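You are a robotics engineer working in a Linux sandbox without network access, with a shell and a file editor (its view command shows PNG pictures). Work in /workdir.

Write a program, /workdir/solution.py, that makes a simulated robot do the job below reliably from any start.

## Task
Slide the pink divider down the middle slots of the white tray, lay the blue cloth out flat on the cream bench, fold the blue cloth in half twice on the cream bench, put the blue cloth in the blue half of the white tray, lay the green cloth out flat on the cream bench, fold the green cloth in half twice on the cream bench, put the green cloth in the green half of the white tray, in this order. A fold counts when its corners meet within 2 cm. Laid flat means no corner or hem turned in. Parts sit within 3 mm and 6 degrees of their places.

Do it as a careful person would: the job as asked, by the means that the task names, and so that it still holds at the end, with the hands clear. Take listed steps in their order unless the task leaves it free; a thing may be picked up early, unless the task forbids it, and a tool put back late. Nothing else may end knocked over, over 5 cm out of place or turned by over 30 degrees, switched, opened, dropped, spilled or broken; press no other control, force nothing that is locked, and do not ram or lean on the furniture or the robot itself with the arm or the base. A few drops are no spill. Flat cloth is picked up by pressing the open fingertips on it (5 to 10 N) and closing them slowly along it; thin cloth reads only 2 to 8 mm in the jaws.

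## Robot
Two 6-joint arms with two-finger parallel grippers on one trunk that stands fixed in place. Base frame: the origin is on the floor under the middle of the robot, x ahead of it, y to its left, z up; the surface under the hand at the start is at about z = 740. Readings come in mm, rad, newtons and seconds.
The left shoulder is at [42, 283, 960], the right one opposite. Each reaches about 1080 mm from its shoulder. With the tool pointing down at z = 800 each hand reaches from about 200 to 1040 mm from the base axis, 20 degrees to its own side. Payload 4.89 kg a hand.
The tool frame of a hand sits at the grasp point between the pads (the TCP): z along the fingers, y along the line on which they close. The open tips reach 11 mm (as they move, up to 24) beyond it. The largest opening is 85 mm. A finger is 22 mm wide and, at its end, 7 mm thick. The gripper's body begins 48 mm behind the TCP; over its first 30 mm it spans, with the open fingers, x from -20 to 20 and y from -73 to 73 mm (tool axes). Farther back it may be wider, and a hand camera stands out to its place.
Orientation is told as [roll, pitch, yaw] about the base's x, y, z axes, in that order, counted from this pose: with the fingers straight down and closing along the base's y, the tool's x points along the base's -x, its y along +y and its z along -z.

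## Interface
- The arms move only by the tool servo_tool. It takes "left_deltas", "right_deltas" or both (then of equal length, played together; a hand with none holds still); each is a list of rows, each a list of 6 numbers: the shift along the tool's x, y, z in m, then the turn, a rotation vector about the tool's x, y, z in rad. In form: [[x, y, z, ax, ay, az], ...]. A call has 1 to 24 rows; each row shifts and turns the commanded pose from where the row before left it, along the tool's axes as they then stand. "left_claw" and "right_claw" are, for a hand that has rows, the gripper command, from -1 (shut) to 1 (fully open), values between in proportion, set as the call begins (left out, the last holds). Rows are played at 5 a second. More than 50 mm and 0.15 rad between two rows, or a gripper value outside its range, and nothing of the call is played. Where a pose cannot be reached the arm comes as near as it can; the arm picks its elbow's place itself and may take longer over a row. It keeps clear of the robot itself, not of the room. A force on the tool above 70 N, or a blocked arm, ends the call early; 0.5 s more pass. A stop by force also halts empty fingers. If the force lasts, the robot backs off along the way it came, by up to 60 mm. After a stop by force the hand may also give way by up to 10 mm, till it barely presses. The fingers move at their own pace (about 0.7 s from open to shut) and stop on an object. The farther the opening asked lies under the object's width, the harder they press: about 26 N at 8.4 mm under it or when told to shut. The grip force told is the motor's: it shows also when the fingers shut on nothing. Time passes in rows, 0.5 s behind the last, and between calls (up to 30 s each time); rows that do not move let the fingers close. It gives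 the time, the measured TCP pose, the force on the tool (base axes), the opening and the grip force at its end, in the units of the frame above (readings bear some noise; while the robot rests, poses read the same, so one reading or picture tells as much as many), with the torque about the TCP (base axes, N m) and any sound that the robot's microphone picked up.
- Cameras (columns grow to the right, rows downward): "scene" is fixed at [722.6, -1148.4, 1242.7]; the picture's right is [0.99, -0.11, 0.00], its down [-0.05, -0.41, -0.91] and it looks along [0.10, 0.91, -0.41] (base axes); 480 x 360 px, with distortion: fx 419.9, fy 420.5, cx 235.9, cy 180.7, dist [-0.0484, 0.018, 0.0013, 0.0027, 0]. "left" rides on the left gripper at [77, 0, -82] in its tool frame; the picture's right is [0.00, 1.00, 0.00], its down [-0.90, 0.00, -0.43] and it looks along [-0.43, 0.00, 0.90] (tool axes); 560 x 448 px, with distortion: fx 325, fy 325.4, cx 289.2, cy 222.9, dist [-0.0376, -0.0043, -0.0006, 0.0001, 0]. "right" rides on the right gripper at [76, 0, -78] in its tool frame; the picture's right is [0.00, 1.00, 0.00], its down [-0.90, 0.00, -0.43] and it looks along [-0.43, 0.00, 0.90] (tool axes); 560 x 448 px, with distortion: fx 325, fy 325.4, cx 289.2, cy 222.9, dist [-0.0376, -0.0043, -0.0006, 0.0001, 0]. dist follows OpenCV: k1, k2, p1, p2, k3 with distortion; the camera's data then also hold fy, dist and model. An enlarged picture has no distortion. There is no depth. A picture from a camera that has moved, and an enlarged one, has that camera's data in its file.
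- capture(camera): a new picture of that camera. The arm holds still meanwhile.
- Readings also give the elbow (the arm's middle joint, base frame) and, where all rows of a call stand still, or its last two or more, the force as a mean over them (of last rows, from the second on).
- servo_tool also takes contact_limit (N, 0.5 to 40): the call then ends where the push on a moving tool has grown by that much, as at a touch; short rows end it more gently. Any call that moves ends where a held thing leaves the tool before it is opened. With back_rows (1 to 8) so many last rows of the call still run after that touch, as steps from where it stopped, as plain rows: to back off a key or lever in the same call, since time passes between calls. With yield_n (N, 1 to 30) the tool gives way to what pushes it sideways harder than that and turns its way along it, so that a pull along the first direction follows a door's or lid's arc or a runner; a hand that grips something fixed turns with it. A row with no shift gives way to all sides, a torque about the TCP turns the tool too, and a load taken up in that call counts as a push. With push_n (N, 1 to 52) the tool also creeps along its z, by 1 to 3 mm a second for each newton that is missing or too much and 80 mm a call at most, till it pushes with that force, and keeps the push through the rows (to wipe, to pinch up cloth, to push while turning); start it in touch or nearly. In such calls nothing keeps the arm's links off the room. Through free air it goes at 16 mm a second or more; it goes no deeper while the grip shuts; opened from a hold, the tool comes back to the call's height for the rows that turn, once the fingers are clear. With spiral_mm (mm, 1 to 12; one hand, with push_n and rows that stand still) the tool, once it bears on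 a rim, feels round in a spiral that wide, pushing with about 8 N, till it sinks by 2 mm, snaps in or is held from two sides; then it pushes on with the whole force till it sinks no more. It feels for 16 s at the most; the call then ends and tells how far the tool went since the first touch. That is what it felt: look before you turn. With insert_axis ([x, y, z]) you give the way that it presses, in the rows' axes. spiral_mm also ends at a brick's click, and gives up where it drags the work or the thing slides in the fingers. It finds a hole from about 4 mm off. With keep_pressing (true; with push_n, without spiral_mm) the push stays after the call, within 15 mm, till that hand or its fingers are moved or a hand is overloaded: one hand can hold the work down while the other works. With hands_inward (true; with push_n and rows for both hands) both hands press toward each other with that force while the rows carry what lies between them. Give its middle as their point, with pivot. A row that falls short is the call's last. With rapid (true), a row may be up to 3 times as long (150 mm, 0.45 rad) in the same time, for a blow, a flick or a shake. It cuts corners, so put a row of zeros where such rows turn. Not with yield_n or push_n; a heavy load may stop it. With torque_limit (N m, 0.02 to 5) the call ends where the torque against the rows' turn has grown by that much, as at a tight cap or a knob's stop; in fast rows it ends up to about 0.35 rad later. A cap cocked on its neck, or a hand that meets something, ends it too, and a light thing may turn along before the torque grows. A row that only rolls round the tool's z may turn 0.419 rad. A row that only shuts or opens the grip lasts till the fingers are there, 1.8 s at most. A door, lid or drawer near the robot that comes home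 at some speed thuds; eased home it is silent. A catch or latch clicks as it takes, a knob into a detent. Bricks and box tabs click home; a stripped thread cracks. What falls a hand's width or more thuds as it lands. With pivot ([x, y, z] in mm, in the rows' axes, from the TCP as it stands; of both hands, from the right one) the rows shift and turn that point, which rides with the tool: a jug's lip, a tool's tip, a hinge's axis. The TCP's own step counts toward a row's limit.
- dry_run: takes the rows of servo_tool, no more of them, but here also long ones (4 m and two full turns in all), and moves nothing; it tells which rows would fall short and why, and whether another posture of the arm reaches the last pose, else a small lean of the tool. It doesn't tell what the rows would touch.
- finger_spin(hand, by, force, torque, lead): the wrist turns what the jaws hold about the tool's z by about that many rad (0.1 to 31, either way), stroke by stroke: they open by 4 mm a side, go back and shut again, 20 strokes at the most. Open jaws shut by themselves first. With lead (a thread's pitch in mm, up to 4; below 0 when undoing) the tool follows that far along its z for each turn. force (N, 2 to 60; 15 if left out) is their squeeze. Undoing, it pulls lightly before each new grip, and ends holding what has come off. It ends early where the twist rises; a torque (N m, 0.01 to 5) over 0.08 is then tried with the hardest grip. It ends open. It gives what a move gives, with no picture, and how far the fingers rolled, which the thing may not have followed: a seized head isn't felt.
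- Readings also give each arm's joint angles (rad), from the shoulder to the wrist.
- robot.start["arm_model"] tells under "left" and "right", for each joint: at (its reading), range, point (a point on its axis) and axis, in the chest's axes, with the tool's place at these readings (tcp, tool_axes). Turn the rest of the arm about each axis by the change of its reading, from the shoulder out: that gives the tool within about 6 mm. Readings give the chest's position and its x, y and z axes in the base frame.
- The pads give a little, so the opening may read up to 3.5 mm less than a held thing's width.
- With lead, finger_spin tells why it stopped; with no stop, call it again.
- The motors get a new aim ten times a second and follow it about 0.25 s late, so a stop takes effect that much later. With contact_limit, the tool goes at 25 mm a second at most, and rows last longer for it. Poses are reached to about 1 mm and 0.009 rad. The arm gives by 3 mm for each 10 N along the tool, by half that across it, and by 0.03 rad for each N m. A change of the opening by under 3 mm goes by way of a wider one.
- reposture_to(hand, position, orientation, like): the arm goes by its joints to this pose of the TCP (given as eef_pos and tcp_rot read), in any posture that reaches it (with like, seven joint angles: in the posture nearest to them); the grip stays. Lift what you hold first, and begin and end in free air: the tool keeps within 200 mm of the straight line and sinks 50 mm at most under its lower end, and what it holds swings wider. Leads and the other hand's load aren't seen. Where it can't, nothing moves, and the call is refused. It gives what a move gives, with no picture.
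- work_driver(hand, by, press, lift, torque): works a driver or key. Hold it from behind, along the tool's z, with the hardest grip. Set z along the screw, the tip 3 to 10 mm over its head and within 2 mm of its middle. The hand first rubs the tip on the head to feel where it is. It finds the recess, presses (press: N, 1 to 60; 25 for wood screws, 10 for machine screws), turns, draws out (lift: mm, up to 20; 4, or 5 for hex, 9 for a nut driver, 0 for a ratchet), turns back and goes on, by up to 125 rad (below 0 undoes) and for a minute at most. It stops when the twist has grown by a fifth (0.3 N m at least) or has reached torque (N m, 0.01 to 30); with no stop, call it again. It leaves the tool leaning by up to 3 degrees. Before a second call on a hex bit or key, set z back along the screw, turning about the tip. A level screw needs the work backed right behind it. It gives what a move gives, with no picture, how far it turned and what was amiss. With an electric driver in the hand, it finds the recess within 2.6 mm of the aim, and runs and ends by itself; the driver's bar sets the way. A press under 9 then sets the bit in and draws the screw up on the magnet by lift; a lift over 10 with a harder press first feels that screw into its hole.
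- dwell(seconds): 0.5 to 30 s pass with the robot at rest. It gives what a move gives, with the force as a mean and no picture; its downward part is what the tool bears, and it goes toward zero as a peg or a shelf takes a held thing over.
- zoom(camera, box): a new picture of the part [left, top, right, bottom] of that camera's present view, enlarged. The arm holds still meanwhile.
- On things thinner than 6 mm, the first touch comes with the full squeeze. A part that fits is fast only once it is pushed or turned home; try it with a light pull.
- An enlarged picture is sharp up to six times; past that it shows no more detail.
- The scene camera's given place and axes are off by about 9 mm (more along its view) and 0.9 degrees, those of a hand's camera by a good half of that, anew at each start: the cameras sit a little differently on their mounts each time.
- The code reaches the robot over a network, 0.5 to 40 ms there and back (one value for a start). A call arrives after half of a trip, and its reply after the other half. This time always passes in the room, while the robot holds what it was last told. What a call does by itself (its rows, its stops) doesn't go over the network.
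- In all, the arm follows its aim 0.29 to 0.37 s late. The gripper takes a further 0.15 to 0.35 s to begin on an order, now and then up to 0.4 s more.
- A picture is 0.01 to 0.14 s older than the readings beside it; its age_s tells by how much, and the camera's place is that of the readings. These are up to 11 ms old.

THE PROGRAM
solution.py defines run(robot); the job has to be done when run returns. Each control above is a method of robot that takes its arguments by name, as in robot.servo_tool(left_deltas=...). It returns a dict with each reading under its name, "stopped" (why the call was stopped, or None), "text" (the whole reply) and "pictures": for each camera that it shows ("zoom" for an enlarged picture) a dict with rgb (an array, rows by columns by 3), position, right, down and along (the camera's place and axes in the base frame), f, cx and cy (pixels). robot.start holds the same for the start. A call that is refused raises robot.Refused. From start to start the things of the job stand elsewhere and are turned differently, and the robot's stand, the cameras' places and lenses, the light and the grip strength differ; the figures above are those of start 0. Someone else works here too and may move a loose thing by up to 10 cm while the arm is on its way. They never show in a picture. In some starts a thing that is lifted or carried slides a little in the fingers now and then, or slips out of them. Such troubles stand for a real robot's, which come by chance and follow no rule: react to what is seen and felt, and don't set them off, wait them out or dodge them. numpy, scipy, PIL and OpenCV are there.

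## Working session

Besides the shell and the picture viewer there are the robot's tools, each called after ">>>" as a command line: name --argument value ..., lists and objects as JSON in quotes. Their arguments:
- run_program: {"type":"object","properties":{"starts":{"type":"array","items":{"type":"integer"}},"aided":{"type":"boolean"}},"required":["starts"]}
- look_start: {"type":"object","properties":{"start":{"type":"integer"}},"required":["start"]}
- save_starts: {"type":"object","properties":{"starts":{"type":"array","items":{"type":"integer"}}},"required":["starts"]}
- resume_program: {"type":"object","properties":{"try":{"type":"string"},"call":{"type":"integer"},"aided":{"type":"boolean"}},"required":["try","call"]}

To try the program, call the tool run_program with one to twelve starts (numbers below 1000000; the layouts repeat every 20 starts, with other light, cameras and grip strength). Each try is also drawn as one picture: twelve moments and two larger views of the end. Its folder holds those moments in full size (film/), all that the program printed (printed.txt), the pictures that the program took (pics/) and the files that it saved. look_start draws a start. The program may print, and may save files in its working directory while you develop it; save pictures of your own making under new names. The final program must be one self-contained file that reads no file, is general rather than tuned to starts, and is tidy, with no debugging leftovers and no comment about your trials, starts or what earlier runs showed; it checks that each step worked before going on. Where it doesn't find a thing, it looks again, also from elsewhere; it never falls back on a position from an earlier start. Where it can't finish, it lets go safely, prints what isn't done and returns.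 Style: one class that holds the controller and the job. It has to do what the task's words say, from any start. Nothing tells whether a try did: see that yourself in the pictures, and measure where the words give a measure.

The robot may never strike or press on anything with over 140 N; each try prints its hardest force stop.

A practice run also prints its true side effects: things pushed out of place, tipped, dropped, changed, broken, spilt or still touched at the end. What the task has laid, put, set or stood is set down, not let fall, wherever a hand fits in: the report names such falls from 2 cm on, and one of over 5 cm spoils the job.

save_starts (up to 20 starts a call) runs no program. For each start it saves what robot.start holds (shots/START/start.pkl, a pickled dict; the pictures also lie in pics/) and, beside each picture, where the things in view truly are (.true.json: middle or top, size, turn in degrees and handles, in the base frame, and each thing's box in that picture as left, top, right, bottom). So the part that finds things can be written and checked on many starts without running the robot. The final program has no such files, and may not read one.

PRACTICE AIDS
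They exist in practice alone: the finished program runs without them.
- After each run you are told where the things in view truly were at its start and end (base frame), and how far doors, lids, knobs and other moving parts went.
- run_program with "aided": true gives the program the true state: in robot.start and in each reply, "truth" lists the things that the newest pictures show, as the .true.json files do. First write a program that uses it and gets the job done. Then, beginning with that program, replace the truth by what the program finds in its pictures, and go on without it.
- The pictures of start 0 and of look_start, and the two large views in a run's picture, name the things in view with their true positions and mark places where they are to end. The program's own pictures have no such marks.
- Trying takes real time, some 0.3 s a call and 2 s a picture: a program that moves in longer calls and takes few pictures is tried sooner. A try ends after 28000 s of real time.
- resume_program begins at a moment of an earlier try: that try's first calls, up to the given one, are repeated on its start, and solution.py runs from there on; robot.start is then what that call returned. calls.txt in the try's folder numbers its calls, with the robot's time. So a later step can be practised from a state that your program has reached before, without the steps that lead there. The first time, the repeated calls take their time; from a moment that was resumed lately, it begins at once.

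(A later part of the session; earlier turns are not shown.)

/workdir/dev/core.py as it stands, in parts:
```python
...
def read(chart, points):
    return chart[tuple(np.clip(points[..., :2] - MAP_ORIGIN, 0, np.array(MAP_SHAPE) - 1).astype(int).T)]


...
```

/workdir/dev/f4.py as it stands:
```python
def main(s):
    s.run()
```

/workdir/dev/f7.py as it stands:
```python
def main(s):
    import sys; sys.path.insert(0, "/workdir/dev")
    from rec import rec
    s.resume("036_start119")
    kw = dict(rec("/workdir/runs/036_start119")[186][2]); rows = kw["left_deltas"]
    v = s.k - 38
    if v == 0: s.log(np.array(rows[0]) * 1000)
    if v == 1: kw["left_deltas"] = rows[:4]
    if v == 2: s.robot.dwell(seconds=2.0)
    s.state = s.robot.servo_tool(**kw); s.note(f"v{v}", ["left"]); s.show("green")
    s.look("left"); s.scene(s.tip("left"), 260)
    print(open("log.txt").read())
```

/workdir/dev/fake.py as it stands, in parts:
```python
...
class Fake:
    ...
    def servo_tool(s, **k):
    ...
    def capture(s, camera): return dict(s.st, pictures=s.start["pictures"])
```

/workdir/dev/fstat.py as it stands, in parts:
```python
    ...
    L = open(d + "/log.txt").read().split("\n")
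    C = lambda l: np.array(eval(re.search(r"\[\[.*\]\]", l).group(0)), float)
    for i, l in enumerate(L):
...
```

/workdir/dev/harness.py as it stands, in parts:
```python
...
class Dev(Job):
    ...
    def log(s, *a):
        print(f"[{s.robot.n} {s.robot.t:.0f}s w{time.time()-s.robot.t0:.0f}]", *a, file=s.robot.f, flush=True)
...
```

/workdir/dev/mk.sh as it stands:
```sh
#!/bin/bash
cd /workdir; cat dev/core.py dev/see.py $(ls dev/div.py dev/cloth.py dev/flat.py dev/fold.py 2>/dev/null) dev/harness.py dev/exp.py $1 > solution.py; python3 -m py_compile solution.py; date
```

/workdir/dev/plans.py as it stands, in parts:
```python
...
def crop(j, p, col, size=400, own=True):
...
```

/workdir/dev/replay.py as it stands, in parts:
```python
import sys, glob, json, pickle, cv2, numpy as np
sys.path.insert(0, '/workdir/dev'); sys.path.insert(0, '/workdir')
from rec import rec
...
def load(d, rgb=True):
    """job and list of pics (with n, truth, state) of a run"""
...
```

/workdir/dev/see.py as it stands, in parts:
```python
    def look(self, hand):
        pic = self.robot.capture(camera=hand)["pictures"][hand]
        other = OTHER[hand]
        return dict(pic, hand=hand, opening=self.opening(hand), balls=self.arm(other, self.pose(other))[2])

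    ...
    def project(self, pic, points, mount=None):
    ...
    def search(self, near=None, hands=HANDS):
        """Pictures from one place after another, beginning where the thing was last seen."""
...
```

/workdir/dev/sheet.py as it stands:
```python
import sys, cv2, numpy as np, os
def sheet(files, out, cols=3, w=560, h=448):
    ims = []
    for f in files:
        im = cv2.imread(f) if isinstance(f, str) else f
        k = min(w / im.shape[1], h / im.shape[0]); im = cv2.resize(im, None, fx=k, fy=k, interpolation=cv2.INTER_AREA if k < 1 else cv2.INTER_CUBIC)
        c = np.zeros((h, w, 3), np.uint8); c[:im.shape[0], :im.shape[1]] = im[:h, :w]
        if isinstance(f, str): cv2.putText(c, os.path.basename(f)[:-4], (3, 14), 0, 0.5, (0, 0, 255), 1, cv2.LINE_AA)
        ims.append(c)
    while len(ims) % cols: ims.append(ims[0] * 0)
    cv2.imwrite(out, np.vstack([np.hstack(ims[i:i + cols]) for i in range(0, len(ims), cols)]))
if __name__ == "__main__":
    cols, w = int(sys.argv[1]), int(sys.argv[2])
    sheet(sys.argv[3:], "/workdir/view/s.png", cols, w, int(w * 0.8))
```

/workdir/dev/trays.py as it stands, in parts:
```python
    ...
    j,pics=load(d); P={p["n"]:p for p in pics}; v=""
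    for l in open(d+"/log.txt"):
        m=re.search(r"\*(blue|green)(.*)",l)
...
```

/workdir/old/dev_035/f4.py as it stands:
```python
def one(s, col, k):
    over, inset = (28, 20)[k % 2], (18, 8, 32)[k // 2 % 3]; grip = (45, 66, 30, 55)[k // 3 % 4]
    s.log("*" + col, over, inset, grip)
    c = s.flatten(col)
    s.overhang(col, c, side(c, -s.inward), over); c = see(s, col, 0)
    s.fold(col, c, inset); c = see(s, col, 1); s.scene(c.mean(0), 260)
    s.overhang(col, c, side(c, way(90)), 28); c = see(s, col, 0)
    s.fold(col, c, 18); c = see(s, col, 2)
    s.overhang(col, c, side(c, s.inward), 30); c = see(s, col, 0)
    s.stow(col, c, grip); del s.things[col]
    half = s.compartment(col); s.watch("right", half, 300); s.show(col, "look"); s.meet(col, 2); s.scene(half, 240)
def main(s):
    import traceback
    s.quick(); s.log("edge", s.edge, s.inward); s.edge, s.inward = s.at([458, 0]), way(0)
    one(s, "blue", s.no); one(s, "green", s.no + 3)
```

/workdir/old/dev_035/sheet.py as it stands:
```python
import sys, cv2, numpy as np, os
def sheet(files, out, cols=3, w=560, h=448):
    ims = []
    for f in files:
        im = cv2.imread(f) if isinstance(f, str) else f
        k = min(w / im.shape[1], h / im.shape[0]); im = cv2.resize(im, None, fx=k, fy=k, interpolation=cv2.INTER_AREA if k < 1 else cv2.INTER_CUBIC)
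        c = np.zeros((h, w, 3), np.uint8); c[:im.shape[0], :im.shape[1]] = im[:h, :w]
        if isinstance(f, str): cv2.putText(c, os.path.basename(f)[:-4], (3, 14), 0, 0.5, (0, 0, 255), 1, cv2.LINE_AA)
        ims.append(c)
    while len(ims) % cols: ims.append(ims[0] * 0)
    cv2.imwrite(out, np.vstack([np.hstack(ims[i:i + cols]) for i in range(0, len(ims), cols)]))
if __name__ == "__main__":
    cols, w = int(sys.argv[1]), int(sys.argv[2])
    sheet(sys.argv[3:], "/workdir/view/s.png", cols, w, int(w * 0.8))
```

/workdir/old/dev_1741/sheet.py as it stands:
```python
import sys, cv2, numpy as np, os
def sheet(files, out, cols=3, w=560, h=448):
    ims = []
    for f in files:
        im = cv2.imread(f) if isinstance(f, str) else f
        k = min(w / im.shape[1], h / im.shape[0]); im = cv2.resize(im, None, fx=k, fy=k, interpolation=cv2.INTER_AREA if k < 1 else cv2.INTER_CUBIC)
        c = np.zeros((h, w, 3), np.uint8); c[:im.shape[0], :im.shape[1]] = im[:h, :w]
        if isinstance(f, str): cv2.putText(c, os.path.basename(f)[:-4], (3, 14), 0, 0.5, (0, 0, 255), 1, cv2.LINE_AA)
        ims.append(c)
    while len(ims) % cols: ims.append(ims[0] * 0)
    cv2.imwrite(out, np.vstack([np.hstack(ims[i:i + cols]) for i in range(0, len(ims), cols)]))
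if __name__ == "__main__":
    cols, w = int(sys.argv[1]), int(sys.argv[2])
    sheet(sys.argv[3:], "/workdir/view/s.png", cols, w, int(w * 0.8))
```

>>> resume_program --try "036_start119" --call 186

```text
start 119: the program ran to its end; ended at 326 s after 2 calls; force stops 0; side effects: green wiper is still touched; picture: runs/042_start119/film.png
truly, at the start (base frame, mm): pink divider middle [870.0, -97.0, 769.0], turned -83.0 degrees; blue cloth middle [591.0, 192.0, 758.0], its own corners [[541.0, 289.0, 742.0], [538.0, 195.0, 741.0], [585.0, 93.0, 741.0], [669.0, 233.0, 742.0]], 31% lying open; cream bench top [768.0, -76.0, 740.0], turned -90.0 degrees; blue half of the white tray top [582.0, -386.0, 743.0], turned -90.0 degrees; green cloth middle [808.0, 244.0, 755.0], its own corners [[793.0, 214.0, 745.0], [809.0, 119.0, 741.0], [855.0, 172.0, 741.0], [855.0, 356.0, 741.0]], 37% lying open; green half of the white tray top [774.0, -386.0, 743.0], turned -90.0 degrees; white cloth tray middle [678.0, -386.0, 758.0], turned -90.0 degrees; wooden stand middle [870.0, -97.0, 749.0], turned -83.0 degrees
truly, at the end (base frame, mm): pink divider middle [677.0, -384.0, 769.0], turned -90.0 degrees; blue cloth middle [577.0, -379.0, 748.0], its own corners [[518.0, -312.0, 745.0], [515.0, -318.0, 755.0], [517.0, -313.0, 751.0], [521.0, -311.0, 745.0]], 25% lying open; cream bench top [768.0, -76.0, 740.0], turned -90.0 degrees; blue half of the white tray top [581.0, -384.0, 743.0], turned -90.0 degrees; green cloth middle [492.0, -7.0, 715.0], its own corners [[516.0, -69.0, 741.0], [642.0, 57.0, 742.0], [426.0, 150.0, 692.0], [464.0, -69.0, 583.0]], 51% lying open; green half of the white tray top [773.0, -385.0, 743.0], turned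 -90.0 degrees; wooden stand middle [870.0, -97.0, 749.0], turned -83.0 degrees; white cloth tray middle [677.0, -384.0, 758.0], turned -90.0 degrees
0 326.4 [623.5, 20.2, 764.6] [-2.8, 0.0, 5.9] 30.3 None
```

>>> resume_program --try "036_start119" --call 186

```text
start 119: the program ran to its end; ended at 328 s after 2 calls; force stops 0; side effects: green wiper on the floor; picture: runs/043_start119/film.png
truly, at the start (base frame, mm): pink divider middle [870.0, -97.0, 769.0], turned -83.0 degrees; blue cloth middle [591.0, 192.0, 758.0], its own corners [[541.0, 289.0, 742.0], [538.0, 195.0, 741.0], [585.0, 93.0, 741.0], [669.0, 233.0, 742.0]], 31% lying open; cream bench top [768.0, -76.0, 740.0], turned -90.0 degrees; blue half of the white tray top [582.0, -386.0, 743.0], turned -90.0 degrees; green cloth middle [808.0, 244.0, 755.0], its own corners [[793.0, 214.0, 745.0], [809.0, 119.0, 741.0], [855.0, 172.0, 741.0], [855.0, 356.0, 741.0]], 37% lying open; green half of the white tray top [774.0, -386.0, 743.0], turned -90.0 degrees; white cloth tray middle [678.0, -386.0, 758.0], turned -90.0 degrees; wooden stand middle [870.0, -97.0, 749.0], turned -83.0 degrees
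truly, at the end (base frame, mm): pink divider middle [677.0, -384.0, 769.0], turned -90.0 degrees; blue cloth middle [577.0, -379.0, 748.0], its own corners [[518.0, -312.0, 745.0], [515.0, -318.0, 755.0], [517.0, -313.0, 751.0], [521.0, -311.0, 745.0]], 25% lying open; cream bench top [768.0, -76.0, 740.0], turned -90.0 degrees; blue half of the white tray top [581.0, -384.0, 743.0], turned -90.0 degrees; green cloth middle [439.0, 2.0, 486.0], its own corners [[440.0, -137.0, 576.0], [386.0, 79.0, 637.0], [445.0, 173.0, 408.0], [481.0, -73.0, 321.0]], 18% lying open; green half of the white tray top [773.0, -385.0, 743.0], turned -90.0 degrees; wooden stand middle [870.0, -97.0, 749.0], turned -83.0 degrees; white cloth tray middle [677.0, -384.0, 758.0], turned -90.0 degrees
1 327.8 [762.5, 19.2, 763.4] [-5.7, 0.0, 8.9] 30.3 None
```

>>> resume_program --try "036_start119" --call 186

```text
start 119: the program ran to its end; ended at 328 s after 2 calls; force stops 0; side effects: green wiper is still touched; picture: runs/044_start119/film.png
truly, at the start (base frame, mm): pink divider middle [870.0, -97.0, 769.0], turned -83.0 degrees; blue cloth middle [591.0, 192.0, 758.0], its own corners [[541.0, 289.0, 742.0], [538.0, 195.0, 741.0], [585.0, 93.0, 741.0], [669.0, 233.0, 742.0]], 31% lying open; cream bench top [768.0, -76.0, 740.0], turned -90.0 degrees; blue half of the white tray top [582.0, -386.0, 743.0], turned -90.0 degrees; green cloth middle [808.0, 244.0, 755.0], its own corners [[793.0, 214.0, 745.0], [809.0, 119.0, 741.0], [855.0, 172.0, 741.0], [855.0, 356.0, 741.0]], 37% lying open; green half of the white tray top [774.0, -386.0, 743.0], turned -90.0 degrees; white cloth tray middle [678.0, -386.0, 758.0], turned -90.0 degrees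; wooden stand middle [870.0, -97.0, 749.0], turned -83.0 degrees
truly, at the end (base frame, mm): pink divider middle [677.0, -384.0, 769.0], turned -90.0 degrees; blue cloth middle [577.0, -379.0, 748.0], its own corners [[518.0, -312.0, 745.0], [515.0, -318.0, 755.0], [517.0, -313.0, 751.0], [521.0, -311.0, 745.0]], 25% lying open; cream bench top [768.0, -76.0, 740.0], turned -90.0 degrees; blue half of the white tray top [581.0, -384.0, 743.0], turned -90.0 degrees; green cloth middle [607.0, -7.0, 742.0], its own corners [[651.0, -65.0, 741.0], [775.0, 56.0, 742.0], [538.0, 161.0, 741.0], [431.0, -76.0, 733.0]], 87% lying open; green half of the white tray top [773.0, -385.0, 743.0], turned -90.0 degrees; wooden stand middle [870.0, -97.0, 749.0], turned -83.0 degrees; white cloth tray middle [677.0, -384.0, 758.0], turned -90.0 degrees
2 328.0 [756.6, 19.3, 764.6] [-2.4, 0.0, 8.4] 30.3 None
```

```bash
cd /workdir && cat > solution.py <<'E'
import os
V = int(os.getcwd().split("/")[-1][:3]) - 45
def run(robot):
    out = []
    if V == 0:
        robot.dwell(seconds=0.5)
        for k in range(30):
            r = robot.servo_tool(left_deltas=[[-0.02 * (-1) ** k, 0, 0, 0, 0, 0]] * 6, push_n=7.0)
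            out.append((r["left_eef_pos"][2], r["left_ft_force"][0], r["left_ft_force"][2]))
            if r["stopped"] or r["left_eef_pos"][2] < 764: break
    else:
        r = robot.servo_tool(left_deltas=[[-0.0199, 0, 0, 0, 0, 0]] * (2 + V), push_n=7.0); out.append((r["left_eef_pos"], r["left_ft_force"]))
    print(len(out), out, r["stopped"])
    robot.capture(camera="left")
E
```

```text
(no output)
```

>>> resume_program --try "036_start119" --call 186

```text
start 119: the program ran to its end; ended at 384 s after 32 calls; force stops 0; side effects: green wiper is still touched; picture: runs/045_start119/film.png
truly, at the start (base frame, mm): pink divider middle [870.0, -97.0, 769.0], turned -83.0 degrees; blue cloth middle [591.0, 192.0, 758.0], its own corners [[541.0, 289.0, 742.0], [538.0, 195.0, 741.0], [585.0, 93.0, 741.0], [669.0, 233.0, 742.0]], 31% lying open; cream bench top [768.0, -76.0, 740.0], turned -90.0 degrees; blue half of the white tray top [582.0, -386.0, 743.0], turned -90.0 degrees; green cloth middle [808.0, 244.0, 755.0], its own corners [[793.0, 214.0, 745.0], [809.0, 119.0, 741.0], [855.0, 172.0, 741.0], [855.0, 356.0, 741.0]], 37% lying open; green half of the white tray top [774.0, -386.0, 743.0], turned -90.0 degrees; white cloth tray middle [678.0, -386.0, 758.0], turned -90.0 degrees; wooden stand middle [870.0, -97.0, 749.0], turned -83.0 degrees
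truly, at the end (base frame, mm): pink divider middle [677.0, -384.0, 769.0], turned -90.0 degrees; blue cloth middle [577.0, -379.0, 748.0], its own corners [[518.0, -312.0, 745.0], [515.0, -318.0, 755.0], [517.0, -313.0, 751.0], [521.0, -311.0, 745.0]], 25% lying open; cream bench top [768.0, -76.0, 740.0], turned -90.0 degrees; blue half of the white tray top [581.0, -384.0, 743.0], turned -90.0 degrees; green cloth middle [479.0, -21.0, 700.0], its own corners [[514.0, -195.0, 741.0], [605.0, 57.0, 742.0], [444.0, 146.0, 645.0], [447.0, -86.0, 555.0]], 49% lying open; green half of the white tray top [773.0, -385.0, 743.0], turned -90.0 degrees; wooden stand middle [870.0, -97.0, 749.0], turned -83.0 degrees; white cloth tray middle [677.0, -384.0, 758.0], turned -90.0 degrees
30 [(764.7, -1.0, 6.1), (764.8, 1.6, 6.9), (764.8, -0.5, 5.8), (764.8, 1.2, 6.8), (764.8, -1.2, 8.4), (764.7, 1.0, 6.3), (764.7, -2.3, 7.9), (764.9, 0.5, 6.4), (764.7, -1.7, 6.4), (764.9, 1.5, 6.3), (764.6, -2.9, 8.3), (764.7, 1.0, 7.0), (764.8, -1.7, 8.1), (764.6, 1.0, 6.6), (764.8, -1.7, 9.0), (764.8, 1.6, 6.8), (764.8, -1.6, 9.0), (764.8, 2.0, 6.1), (764.6, -1.7, 8.5), (764.8, 1.7, 5.9), (764.8, -1.7, 8.3), (764.7, 1.6, 6.7), (764.7, -2.1, 8.0), (764.7, 2.1, 6.8), (764.7, -1.5, 8.8), (764.5, 1.2, 6.4), (764.6, -1.7, 7.6), (764.8, 2.1, 8.1), (764.6, -1.9, 8.7), (764.8, 1.0, 6.3)] None
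```

>>> resume_program --try "036_start119" --call 186

```text
start 119: the program ran to its end; ended at 327 s after 2 calls; force stops 0; side effects: green wiper is still touched; picture: runs/046_start119/film.png
truly, at the start (base frame, mm): pink divider middle [870.0, -97.0, 769.0], turned -83.0 degrees; blue cloth middle [591.0, 192.0, 758.0], its own corners [[541.0, 289.0, 742.0], [538.0, 195.0, 741.0], [585.0, 93.0, 741.0], [669.0, 233.0, 742.0]], 31% lying open; cream bench top [768.0, -76.0, 740.0], turned -90.0 degrees; blue half of the white tray top [582.0, -386.0, 743.0], turned -90.0 degrees; green cloth middle [808.0, 244.0, 755.0], its own corners [[793.0, 214.0, 745.0], [809.0, 119.0, 741.0], [855.0, 172.0, 741.0], [855.0, 356.0, 741.0]], 37% lying open; green half of the white tray top [774.0, -386.0, 743.0], turned -90.0 degrees; white cloth tray middle [678.0, -386.0, 758.0], turned -90.0 degrees; wooden stand middle [870.0, -97.0, 749.0], turned -83.0 degrees
truly, at the end (base frame, mm): pink divider middle [677.0, -384.0, 769.0], turned -90.0 degrees; blue cloth middle [577.0, -379.0, 748.0], its own corners [[518.0, -312.0, 745.0], [515.0, -318.0, 755.0], [517.0, -313.0, 751.0], [521.0, -311.0, 745.0]], 25% lying open; cream bench top [768.0, -76.0, 740.0], turned -90.0 degrees; blue half of the white tray top [581.0, -384.0, 743.0], turned -90.0 degrees; green cloth middle [494.0, -5.0, 717.0], its own corners [[518.0, -68.0, 741.0], [662.0, 54.0, 742.0], [442.0, 163.0, 711.0], [441.0, -68.0, 583.0]], 53% lying open; green half of the white tray top [773.0, -385.0, 743.0], turned -90.0 degrees; wooden stand middle [870.0, -97.0, 749.0], turned -83.0 degrees; white cloth tray middle [677.0, -384.0, 758.0], turned -90.0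 degrees
1 [([642.5, 19.7, 764.6], [-4.8, -0.4, 7.5])] None
```

```bash
cd /workdir && python3 - <<'E'
import sys,glob,cv2; sys.path.insert(0,'dev')
from sheet import sheet
f=cv2.imread("runs/046_start119/film.png"); print(f.shape, sorted(glob.glob("runs/046_start119/film/*"))[-1])
a=cv2.imread(sorted(glob.glob("runs/046_start119/film/*"))[-1]); h,w=a.shape[:2]
sheet([a[int(.42*h):int(.8*h), int(.2*w):int(.48*w)], sorted(glob.glob("runs/046_start119/pics/*left.png"))[-1]],"view/s.png",2,600,480)
E
```

```text
(1000, 1280, 3) runs/046_start119/film/11_327s.png
```

View /workdir/view/s.png

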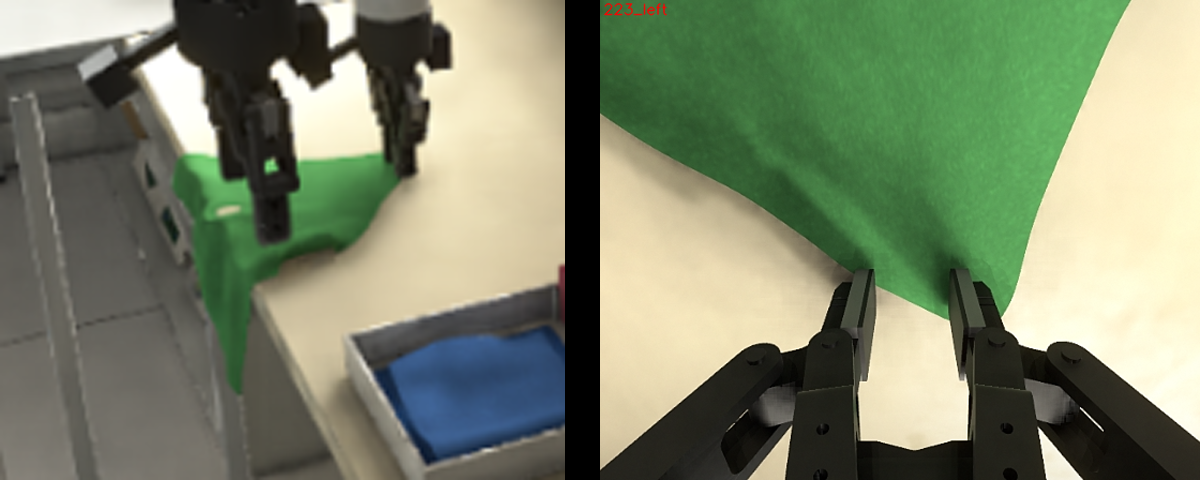

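```bash
cd /workdir && cat > solution.py <<'E'
import os
V = int(os.getcwd().split("/")[-1][:3]) - 47
def run(robot):
    def go(mm, n, **kw):
        r = robot.servo_tool(left_deltas=[[-mm / 1000, 0, 0, 0, 0, 0]] * n, push_n=7.0, **kw)
        print(mm * n, r["time_s"], r["left_eef_pos"], r["left_ft_force"], (r["stopped"] or "")[:70]); return r
    r = go(19.9, 2 + V)
    if V: r = go(-10, 3); r = go(5, 2)
    for k in range(5):
        r = go((764 - r["left_eef_pos"][0]) / 8, 8, contact_limit=2.0)
        if not r["stopped"]: break
        go(-10, 3); r = go(5, 2)
E
```

```text
(no output)
```

>>> resume_program --try "036_start119" --call 186

```text
start 119: the program ran to its end; ended at 347 s after 16 calls; force stops 0; side effects: green wiper is still touched; picture: runs/047_start119/film.png
truly, at the start (base frame, mm): pink divider middle [870.0, -97.0, 769.0], turned -83.0 degrees; blue cloth middle [591.0, 192.0, 758.0], its own corners [[541.0, 289.0, 742.0], [538.0, 195.0, 741.0], [585.0, 93.0, 741.0], [669.0, 233.0, 742.0]], 31% lying open; cream bench top [768.0, -76.0, 740.0], turned -90.0 degrees; blue half of the white tray top [582.0, -386.0, 743.0], turned -90.0 degrees; green cloth middle [808.0, 244.0, 755.0], its own corners [[793.0, 214.0, 745.0], [809.0, 119.0, 741.0], [855.0, 172.0, 741.0], [855.0, 356.0, 741.0]], 37% lying open; green half of the white tray top [774.0, -386.0, 743.0], turned -90.0 degrees; white cloth tray middle [678.0, -386.0, 758.0], turned -90.0 degrees; wooden stand middle [870.0, -97.0, 749.0], turned -83.0 degrees
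truly, at the end (base frame, mm): pink divider middle [677.0, -384.0, 769.0], turned -90.0 degrees; blue cloth middle [577.0, -379.0, 748.0], its own corners [[518.0, -312.0, 745.0], [515.0, -318.0, 755.0], [517.0, -313.0, 751.0], [521.0, -311.0, 745.0]], 25% lying open; cream bench top [768.0, -76.0, 740.0], turned -90.0 degrees; blue half of the white tray top [581.0, -384.0, 743.0], turned -90.0 degrees; green cloth middle [483.0, -5.0, 708.0], its own corners [[503.0, -80.0, 741.0], [637.0, 50.0, 741.0], [440.0, 167.0, 683.0], [457.0, -68.0, 565.0]], 47% lying open; green half of the white tray top [773.0, -385.0, 743.0], turned -90.0 degrees; wooden stand middle [870.0, -97.0, 749.0], turned -83.0 degrees; white cloth tray middle [677.0, -384.0, 758.0], turned -90.0 degrees
39.8 326.4 [623.5, 20.2, 764.6] [-2.8, 0.0, 5.9] 
140.5 328.1 [642.7, 20.4, 764.8] [-0.3, 0.3, 1.1] stopped in row 2 (left hand): the force on the tool changed by as much
-30 329.4 [613.4, 20.0, 764.7] [1.7, 0.4, 6.8] 
10 330.5 [622.2, 19.7, 764.7] [-2.3, -0.8, 8.0] 
141.79999999999995 332.4 [649.1, 19.7, 765.0] [-0.2, -0.2, 1.0] stopped in row 3 (left hand): the force on the tool changed by as much
-30 333.7 [619.5, 19.9, 764.8] [1.0, -0.1, 5.5] 
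10 334.8 [628.0, 19.0, 764.7] [-2.0, -0.5, 8.6] 
136.0 336.4 [645.6, 18.7, 764.8] [-1.1, 0.2, 0.9] stopped in row 2 (left hand): the force on the tool changed by as much
-30 337.7 [616.9, 18.7, 764.6] [0.7, -1.0, 6.5] 
10 338.9 [625.2, 18.5, 764.7] [-1.9, -0.3, 7.1] 
138.79999999999995 340.6 [646.9, 18.1, 764.9] [-1.1, 0.5, 1.0] stopped in row 2 (left hand): the force on the tool changed by as much
-30 341.9 [618.2, 17.9, 764.6] [0.6, -0.5, 5.2] 
10 343.0 [626.6, 18.0, 764.7] [-2.5, -0.8, 8.6] 
137.39999999999998 344.6 [644.1, 17.8, 764.8] [-0.9, 0.7, 1.6] stopped in row 2 (left hand): the force on the tool changed by as much
-30 345.9 [614.7, 17.9, 764.9] [0.7, -0.2, 4.7] 
10 347.0 [623.3, 17.5, 764.6] [-1.5, 0.6, 8.7]
```

>>> resume_program --try "036_start119" --call 186

```text
start 119: the program ran to its end; ended at 350 s after 18 calls; force stops 0; side effects: green wiper is still touched; picture: runs/048_start119/film.png
truly, at the start (base frame, mm): pink divider middle [870.0, -97.0, 769.0], turned -83.0 degrees; blue cloth middle [591.0, 192.0, 758.0], its own corners [[541.0, 289.0, 742.0], [538.0, 195.0, 741.0], [585.0, 93.0, 741.0], [669.0, 233.0, 742.0]], 31% lying open; cream bench top [768.0, -76.0, 740.0], turned -90.0 degrees; blue half of the white tray top [582.0, -386.0, 743.0], turned -90.0 degrees; green cloth middle [808.0, 244.0, 755.0], its own corners [[793.0, 214.0, 745.0], [809.0, 119.0, 741.0], [855.0, 172.0, 741.0], [855.0, 356.0, 741.0]], 37% lying open; green half of the white tray top [774.0, -386.0, 743.0], turned -90.0 degrees; white cloth tray middle [678.0, -386.0, 758.0], turned -90.0 degrees; wooden stand middle [870.0, -97.0, 749.0], turned -83.0 degrees
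truly, at the end (base frame, mm): pink divider middle [677.0, -384.0, 769.0], turned -90.0 degrees; blue cloth middle [577.0, -379.0, 748.0], its own corners [[518.0, -312.0, 745.0], [515.0, -318.0, 755.0], [517.0, -313.0, 751.0], [521.0, -311.0, 745.0]], 25% lying open; cream bench top [768.0, -76.0, 740.0], turned -90.0 degrees; blue half of the white tray top [581.0, -384.0, 743.0], turned -90.0 degrees; green cloth middle [489.0, 1.0, 713.0], its own corners [[505.0, -76.0, 741.0], [648.0, 50.0, 741.0], [441.0, 177.0, 703.0], [454.0, -50.0, 571.0]], 51% lying open; green half of the white tray top [773.0, -385.0, 743.0], turned -90.0 degrees; wooden stand middle [870.0, -97.0, 749.0], turned -83.0 degrees; white cloth tray middle [677.0, -384.0, 758.0], turned -90.0 degrees
59.699999999999996 326.6 [642.5, 19.7, 764.6] [-4.8, -0.4, 7.5] 
-30 327.9 [615.5, 20.2, 764.8] [1.2, -0.2, 6.7] 
10 329.0 [624.0, 19.9, 764.8] [-2.8, -0.1, 10.2] 
140.0 331.0 [651.9, 20.6, 764.8] [-0.3, -0.4, 2.5] stopped in row 3 (left hand): the force on the tool changed by as much
-30 332.3 [623.0, 20.2, 764.8] [1.0, -0.4, 6.1] 
10 333.4 [631.9, 19.7, 764.7] [-1.7, -0.1, 7.5] 
132.10000000000002 334.8 [644.5, 19.7, 764.9] [-0.3, -0.3, 1.2] stopped in row 2 (left hand): the force on the tool changed by as much
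-30 336.1 [616.3, 19.8, 764.8] [1.3, 0.9, 4.9] 
10 337.2 [624.5, 19.5, 764.8] [-2.0, 0.1, 8.8] 
139.5 339.0 [646.0, 19.1, 764.9] [0.1, 0.1, 1.4] stopped in row 2 (left hand): the force on the tool changed by as much
-30 340.3 [617.0, 19.9, 764.9] [0.9, -0.1, 6.0] 
10 341.4 [624.9, 18.7, 764.6] [-2.5, -0.3, 10.0] 
139.10000000000002 343.1 [645.6, 19.1, 765.0] [-0.4, -0.9, 0.8] stopped in row 2 (left hand): the force on the tool changed by as much
-30 344.4 [616.4, 18.9, 764.8] [1.0, 0.3, 5.5] 
10 345.5 [625.0, 19.2, 764.6] [-2.1, -1.2, 8.5] 
139.0 347.3 [647.5, 18.2, 764.9] [-0.9, 0.6, 0.8] stopped in row 2 (left hand): the force on the tool changed by as much
-30 348.6 [618.9, 18.5, 764.8] [0.9, -0.2, 6.7] 
10 349.7 [627.1, 17.7, 764.7] [-1.9, 0.0, 9.6]
```

```bash
cd /workdir && cat > solution.py <<'E'
def run(robot):
    def go(mm, n, **kw):
        r = robot.servo_tool(left_deltas=[[-mm / 1000, 0, 0, 0, 0, 0]] * n, push_n=7.0, **kw)
        print(round(mm * n), r["time_s"], r["left_eef_pos"], r["left_ft_force"], (r["stopped"] or "")[:20]); return r
    r = go(19.9, 2)
    for k in range(3):
        r = go((764 - r["left_eef_pos"][0]) / 8, 8, contact_limit=2.0)
        if not r["stopped"]: break
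        go((488 - r["left_eef_pos"][0]) / 8, 8); r = go(5, 2)
E
```

```text
(no output)
```

>>> resume_program --try "036_start119" --call 186

```text
start 119: the program ran to its end; ended at 342 s after 10 calls; force stops 0; side effects: green wiper is still touched; picture: runs/049_start119/film.png
truly, at the start (base frame, mm): pink divider middle [870.0, -97.0, 769.0], turned -83.0 degrees; blue cloth middle [591.0, 192.0, 758.0], its own corners [[541.0, 289.0, 742.0], [538.0, 195.0, 741.0], [585.0, 93.0, 741.0], [669.0, 233.0, 742.0]], 31% lying open; cream bench top [768.0, -76.0, 740.0], turned -90.0 degrees; blue half of the white tray top [582.0, -386.0, 743.0], turned -90.0 degrees; green cloth middle [808.0, 244.0, 755.0], its own corners [[793.0, 214.0, 745.0], [809.0, 119.0, 741.0], [855.0, 172.0, 741.0], [855.0, 356.0, 741.0]], 37% lying open; green half of the white tray top [774.0, -386.0, 743.0], turned -90.0 degrees; white cloth tray middle [678.0, -386.0, 758.0], turned -90.0 degrees; wooden stand middle [870.0, -97.0, 749.0], turned -83.0 degrees
truly, at the end (base frame, mm): pink divider middle [677.0, -384.0, 769.0], turned -90.0 degrees; blue cloth middle [577.0, -379.0, 748.0], its own corners [[518.0, -312.0, 745.0], [515.0, -318.0, 755.0], [517.0, -313.0, 751.0], [521.0, -311.0, 745.0]], 25% lying open; cream bench top [768.0, -76.0, 740.0], turned -90.0 degrees; blue half of the white tray top [581.0, -384.0, 743.0], turned -90.0 degrees; green cloth middle [447.0, 28.0, 604.0], its own corners [[479.0, -75.0, 581.0], [514.0, 51.0, 741.0], [491.0, 132.0, 545.0], [473.0, 31.0, 426.0]], 17% lying open; green half of the white tray top [773.0, -385.0, 743.0], turned -90.0 degrees; white cloth tray middle [677.0, -384.0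, 758.0], turned -90.0 degrees; wooden stand middle [870.0, -97.0, 749.0], turned -83.0 degrees
40 326.4 [623.5, 20.2, 764.6] [-2.8, 0.0, 5.9] 
140 328.1 [642.7, 20.4, 764.8] [-0.3, 0.3, 1.1] stopped in row 2 (le
-155 330.4 [488.9, 20.7, 764.7] [1.9, 0.3, 7.8] 
10 331.5 [497.9, 20.1, 764.7] [-2.4, -0.4, 7.9] 
266 333.4 [525.1, 20.2, 765.0] [-0.1, 0.4, 1.4] stopped in row 2 (le
-37 335.7 [489.4, 20.3, 764.7] [1.3, 0.9, 8.3] 
10 336.9 [497.2, 20.2, 764.6] [-2.9, 0.7, 6.6] 
267 338.9 [526.0, 20.5, 764.8] [-0.6, 0.2, 2.2] stopped in row 2 (le
-38 341.2 [488.2, 19.6, 764.7] [0.9, -0.6, 7.9] 
10 342.3 [496.9, 19.5, 764.6] [-2.1, -0.1, 7.6]
```

```bash
cd /workdir && cat > solution.py <<'E'
import os
V = int(os.getcwd().split("/")[-1][:3]) - 50
def run(robot):
    def go(mm, n, **kw):
        r = robot.servo_tool(left_deltas=[[-mm / 1000, 0, 0, 0, 0, 0]] * n, push_n=7.0, **kw)
        print(round(mm * n), kw, r["left_eef_pos"][::2], r["left_ft_force"][::2], (r["stopped"] or "")[:20], end="; "); return r
    if V == 0:
        robot.dwell(seconds=0.5); r = go(5, 2)
        for lim in (2.0, 2.0, 3.0, 4.0):
            r = go((764 - r["left_eef_pos"][0]) / 8, 8, contact_limit=lim)
            go((488 - r["left_eef_pos"][0]) / 16, 16); r = go(5, 2)
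    else:
        r = go(19.9, 2); r = go(17, 8, contact_limit=2.0)
        go((488 - r["left_eef_pos"][0]) / 8, 8); robot.capture(camera="left")
        for k in range(12):
            r = go(5, 3)
            if r["left_ft_force"][0] < -4: break
        robot.capture(camera="left")
E
```

```text
(no output)
```

>>> resume_program --try "036_start119" --call 186

```text
start 119: the program ran to its end; ended at 376 s after 14 calls; force stops 0; side effects: green wiper is still touched; picture: runs/050_start119/film.png
truly, at the start (base frame, mm): pink divider middle [870.0, -97.0, 769.0], turned -83.0 degrees; blue cloth middle [591.0, 192.0, 758.0], its own corners [[541.0, 289.0, 742.0], [538.0, 195.0, 741.0], [585.0, 93.0, 741.0], [669.0, 233.0, 742.0]], 31% lying open; cream bench top [768.0, -76.0, 740.0], turned -90.0 degrees; blue half of the white tray top [582.0, -386.0, 743.0], turned -90.0 degrees; green cloth middle [808.0, 244.0, 755.0], its own corners [[793.0, 214.0, 745.0], [809.0, 119.0, 741.0], [855.0, 172.0, 741.0], [855.0, 356.0, 741.0]], 37% lying open; green half of the white tray top [774.0, -386.0, 743.0], turned -90.0 degrees; white cloth tray middle [678.0, -386.0, 758.0], turned -90.0 degrees; wooden stand middle [870.0, -97.0, 749.0], turned -83.0 degrees
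truly, at the end (base frame, mm): pink divider middle [677.0, -384.0, 769.0], turned -90.0 degrees; blue cloth middle [577.0, -379.0, 748.0], its own corners [[518.0, -312.0, 745.0], [515.0, -318.0, 755.0], [517.0, -313.0, 751.0], [521.0, -311.0, 745.0]], 25% lying open; cream bench top [768.0, -76.0, 740.0], turned -90.0 degrees; blue half of the white tray top [581.0, -384.0, 743.0], turned -90.0 degrees; green cloth middle [448.0, -5.0, 630.0], its own corners [[472.0, -154.0, 649.0], [517.0, 57.0, 742.0], [459.0, 104.0, 538.0], [442.0, -16.0, 461.0]], 20% lying open; green half of the white tray top [773.0, -385.0, 743.0], turned -90.0 degrees; white cloth tray middle [677.0, -384.0, 758.0], turned -90.0 degrees; wooden stand middle [870.0, -97.0, 749.0], turned -83.0 degrees
10 {} [594.8, 764.7] [-1.2, 6.1] ; 169 {'contact_limit': 2.0} [605.1, 764.9] [0.7, 2.0] stopped in row 1 (le; -117 {} [488.7, 764.8] [2.5, 6.7] ; 10 {} [497.7, 764.8] [-1.3, 6.9] ; 266 {'contact_limit': 2.0} [625.3, 764.9] [-0.3, 1.6] stopped in row 5 (le; -137 {} [488.2, 764.7] [1.3, 7.3] ; 10 {} [497.5, 764.8] [-1.4, 6.0] ; 266 {'contact_limit': 3.0} [725.7, 764.8] [0.3, 1.4] stopped in row 8 (le; -238 {} [487.7, 764.7] [1.8, 7.5] ; 10 {} [496.0, 764.7] [-2.1, 6.2] ; 268 {'contact_limit': 4.0} [764.0, 765.0] [-1.1, 5.0] ; -276 {} [490.6, 764.9] [0.8, 6.8] ; 10 {} [499.0, 764.8] [-1.5, 8.3] ;
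```

>>> resume_program --try "036_start119" --call 186

```text
start 119: the program ran to its end; ended at 346 s after 17 calls; force stops 0; side effects: green wiper is still touched; picture: runs/051_start119/film.png
truly, at the start (base frame, mm): pink divider middle [870.0, -97.0, 769.0], turned -83.0 degrees; blue cloth middle [591.0, 192.0, 758.0], its own corners [[541.0, 289.0, 742.0], [538.0, 195.0, 741.0], [585.0, 93.0, 741.0], [669.0, 233.0, 742.0]], 31% lying open; cream bench top [768.0, -76.0, 740.0], turned -90.0 degrees; blue half of the white tray top [582.0, -386.0, 743.0], turned -90.0 degrees; green cloth middle [808.0, 244.0, 755.0], its own corners [[793.0, 214.0, 745.0], [809.0, 119.0, 741.0], [855.0, 172.0, 741.0], [855.0, 356.0, 741.0]], 37% lying open; green half of the white tray top [774.0, -386.0, 743.0], turned -90.0 degrees; white cloth tray middle [678.0, -386.0, 758.0], turned -90.0 degrees; wooden stand middle [870.0, -97.0, 749.0], turned -83.0 degrees
truly, at the end (base frame, mm): pink divider middle [677.0, -384.0, 769.0], turned -90.0 degrees; blue cloth middle [577.0, -379.0, 748.0], its own corners [[518.0, -312.0, 745.0], [515.0, -318.0, 755.0], [517.0, -313.0, 751.0], [521.0, -311.0, 745.0]], 25% lying open; cream bench top [768.0, -76.0, 740.0], turned -90.0 degrees; blue half of the white tray top [581.0, -384.0, 743.0], turned -90.0 degrees; green cloth middle [505.0, 34.0, 722.0], its own corners [[505.0, -146.0, 744.0], [686.0, 51.0, 741.0], [471.0, 220.0, 741.0], [441.0, 19.0, 591.0]], 69% lying open; green half of the white tray top [773.0, -385.0, 743.0], turned -90.0 degrees; wooden stand middle [870.0, -97.0, 749.0], turned -83.0 degrees; white cloth tray middle [677.0, -384.0, 758.0], turned -90.0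 degrees
40 {} [623.5, 764.6] [-2.8, 5.9] ; 136 {'contact_limit': 2.0} [642.8, 764.8] [-0.4, 0.9] stopped in row 2 (le; -155 {} [489.1, 764.7] [1.5, 5.6] ; 15 {} [502.3, 764.8] [-2.7, 8.2] ; 15 {} [518.4, 764.6] [-2.0, 7.2] ; 15 {} [533.0, 764.7] [-2.0, 7.4] ; 15 {} [547.8, 764.7] [-2.0, 7.6] ; 15 {} [562.6, 764.4] [-1.6, 6.9] ; 15 {} [577.7, 764.6] [-1.4, 7.0] ; 15 {} [593.2, 764.6] [-1.4, 6.8] ; 15 {} [608.0, 764.8] [-1.4, 7.4] ; 15 {} [623.0, 764.6] [-1.7, 7.4] ; 15 {} [638.1, 764.6] [-0.7, 7.0] ; 15 {} [652.5, 764.5] [-1.1, 6.9] ; 15 {} [667.6, 764.8] [-1.1, 6.2] ;
```

```bash
cd /workdir && dev/mk.sh dev/f4.py && python3 - <<'E'
import sys,re; sys.path.insert(0,'/workdir/dev')
from replay import *
from sheet import sheet
ims=[]
for d in sorted(glob.glob("/workdir/runs/036_*")):
    L=open(d+"/log.txt").read().split("\n"); j=None
    for i,l in enumerate(L):
        m=re.match(r"\[(\d+) .*\*(m1 \[ ?\d+ +(\d+)\]|m2 (\d+))",l)
        if m and "quad" in L[i-1] and int(m.group(3) or m.group(4))>=14:
            if j is None: j,pics=load(d); P={p["n"]:p for p in pics}
            n=int(m.group(1)); c=np.array(eval(re.search(r"\[\[.*\]\]",L[i-2]).group(0)))
            q=c[c[:,1]<0] if m.group(3) else c
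            print(d[-8:],n,m.group(2),"laid",re.findall(r"[lr]:\[[^]]*\]",L[i-4]),re.search(r"\[\[.*\]\]",L[i-3]).group(0),"->",c.tolist())
            for p in (P[n],):
                uv=j.project(p,q.astype(float)); u,v=uv.mean(0)
                im=cv2.resize(cv2.getRectSubPix(p["rgb"][:,:,::-1].copy(),(70,70),(u,v)),None,fx=5,fy=5,interpolation=cv2.INTER_CUBIC)
                for a in uv: cv2.circle(im,tuple(((a-[u,v])*5+175).astype(int).tolist()),2,(0,0,255),-1)
                cv2.putText(im,d.split("start")[1]+" "+m.group(2),(3,20),0,0.7,(0,0,255),2); ims.append(im)
sheet(ims,"/workdir/view/s.png",4,350,350)
E
```

```text
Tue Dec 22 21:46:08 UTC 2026
_start12 123 m1 [ 8 16] laid ['l:[693.6 110.4 753.8]', 'r:[ 689.3 -116.4  754.5]'] [[705, 133, 770], [702, -136, 773], [715, -140, 741], [711, 131, 741]] -> [[719, 133, 741], [711, -134, 757], [715, -140, 743], [711, 131, 741]]
start123 222 m1 [12 18] laid ['l:[686.7 109.8 754.6]', 'r:[ 689.2 -114.9  754.1]'] [[699, 128, 773], [699, -137, 769], [709, -139, 741], [701, 131, 741]] -> [[713, 129, 741], [704, -136, 758], [709, -139, 741], [701, 131, 741]]
_start18 105 m1 [ 4 16] laid ['l:[692.1 109.3 752.6]', 'r:[ 680.1 -120.9  755.2]'] [[716, 133, 742], [704, 129, 770], [688, -140, 767], [706, -133, 742]] -> [[716, 133, 742], [718, 130, 743], [694, -143, 742], [706, -133, 742]]
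_start18 130 m2 15 laid ['l:[692.4  45.3 752.7]', 'r:[686.3 -51.3 756.6]'] [[702, 61, 767], [702, 60, 765], [714, 58, 742], [704, 68, 742]] -> [[709, 65, 743], [709, 64, 742], [714, 58, 742], [703, 68, 742]]
6_start4 147 m1 [ 7 17] laid ['l:[700.1 109.2 752.8]', 'r:[ 676.9 -115.   752.9]'] [[713, 135, 742], [709, 130, 766], [688, -137, 769], [711, -129, 742]] -> [[713, 135, 742], [717, 130, 745], [700, -143, 741], [710, -129, 742]]
6_start4 172 m2 17 laid ['l:[702.1  46.4 753.8]', 'r:[696.8 -51.  753.1]'] [[712, 59, 769], [712, 60, 768], [719, 57, 741], [705, 67, 741]] -> [[717, 63, 743], [719, 63, 742], [719, 57, 741], [705, 67, 741]]
6_start6 166 m2 20 laid ['l:[697.8  46.5 754.7]', 'r:[698.  -54.4 754.1]'] [[719, 66, 741], [706, 61, 767], [707, 63, 768], [717, 66, 741]] -> [[719, 66, 741], [713, 59, 758], [723, 64, 742], [717, 66, 741]]
6_start7 136 m1 [ 6 15] laid ['l:[692.4 114.6 753.7]', 'r:[ 689.2 -114.1  753.1]'] [[703, 132, 769], [697, -133, 764], [712, -137, 741], [704, 134, 741]] -> [[710, 133, 741], [702, -133, 752], [712, -137, 741], [704, 134, 741]]
```

View /workdir/view/s.png

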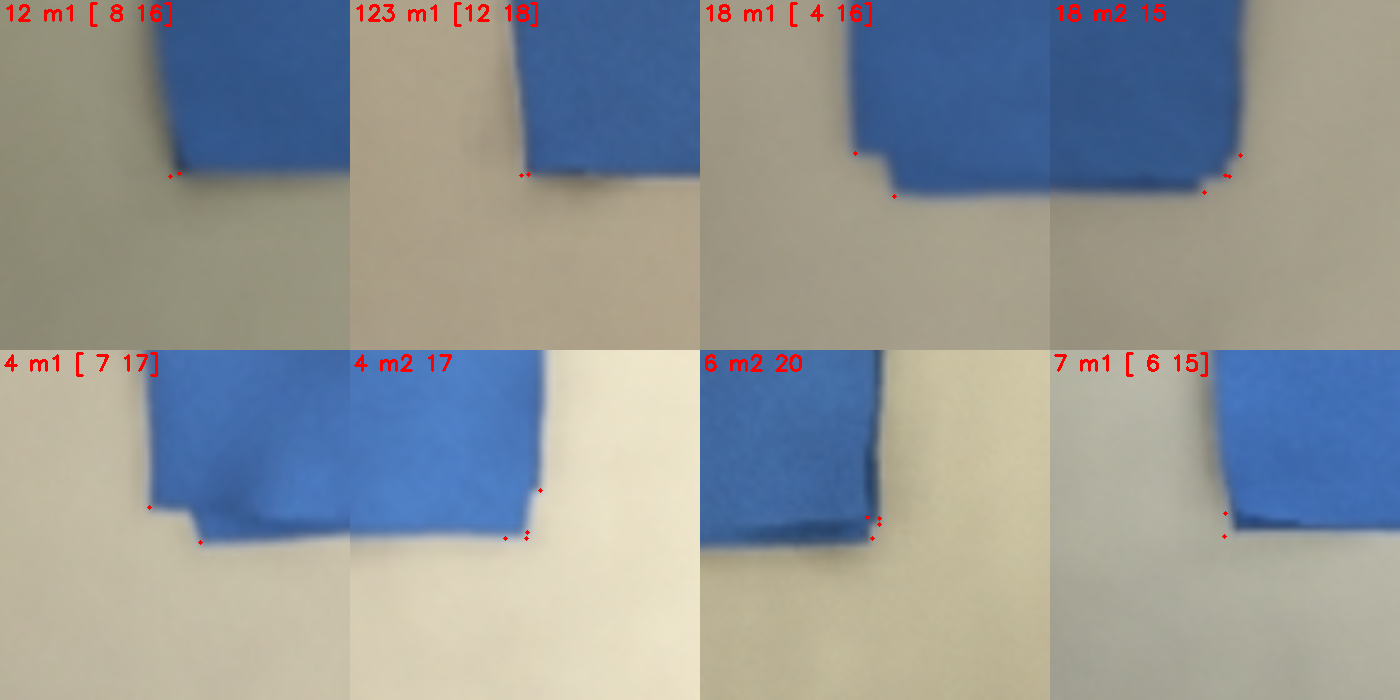

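```bash
cd /workdir && python3 - <<'E'
import sys,re; sys.path.insert(0,'/workdir/dev')
from replay import *
from sheet import sheet
from plans import crop
ims=[]
for d,col,a,b in (("2","blue",115,400),("4","green",277,530)):
    d="/workdir/runs/036_start"+d; j,pics=load(d); P={p["n"]:p for p in pics}; L=open(d+"/log.txt").read().split("\n")
    for i,l in enumerate(L):
        m=re.match(r"\[(\d+) .*TRUE look.*\]\] (\S+)",l)
        if m and a<int(m.group(1))<b and "quad" in L[i+1]:
            im=crop(j,P[int(m.group(1))],col,420); dr=re.search(r"drape (\S+)",L[i+2])
            if dr:
                w=S.way(float(dr.group(1))); cv2.arrowedLine(im,(210,210),(int(210+70*w[1]),int(210+70*w[0])),(0,255,255),3)
            cv2.putText(im,f"{m.group(1)} {m.group(2)} {'SHAKE' if 'pinched' in L[i+2] else ''}",(3,30),0,1.1,(0,0,255),3); ims.append(im)
sheet(ims,"/workdir/view/s.png",10,190,190)
E
```

```text
(no output)
```

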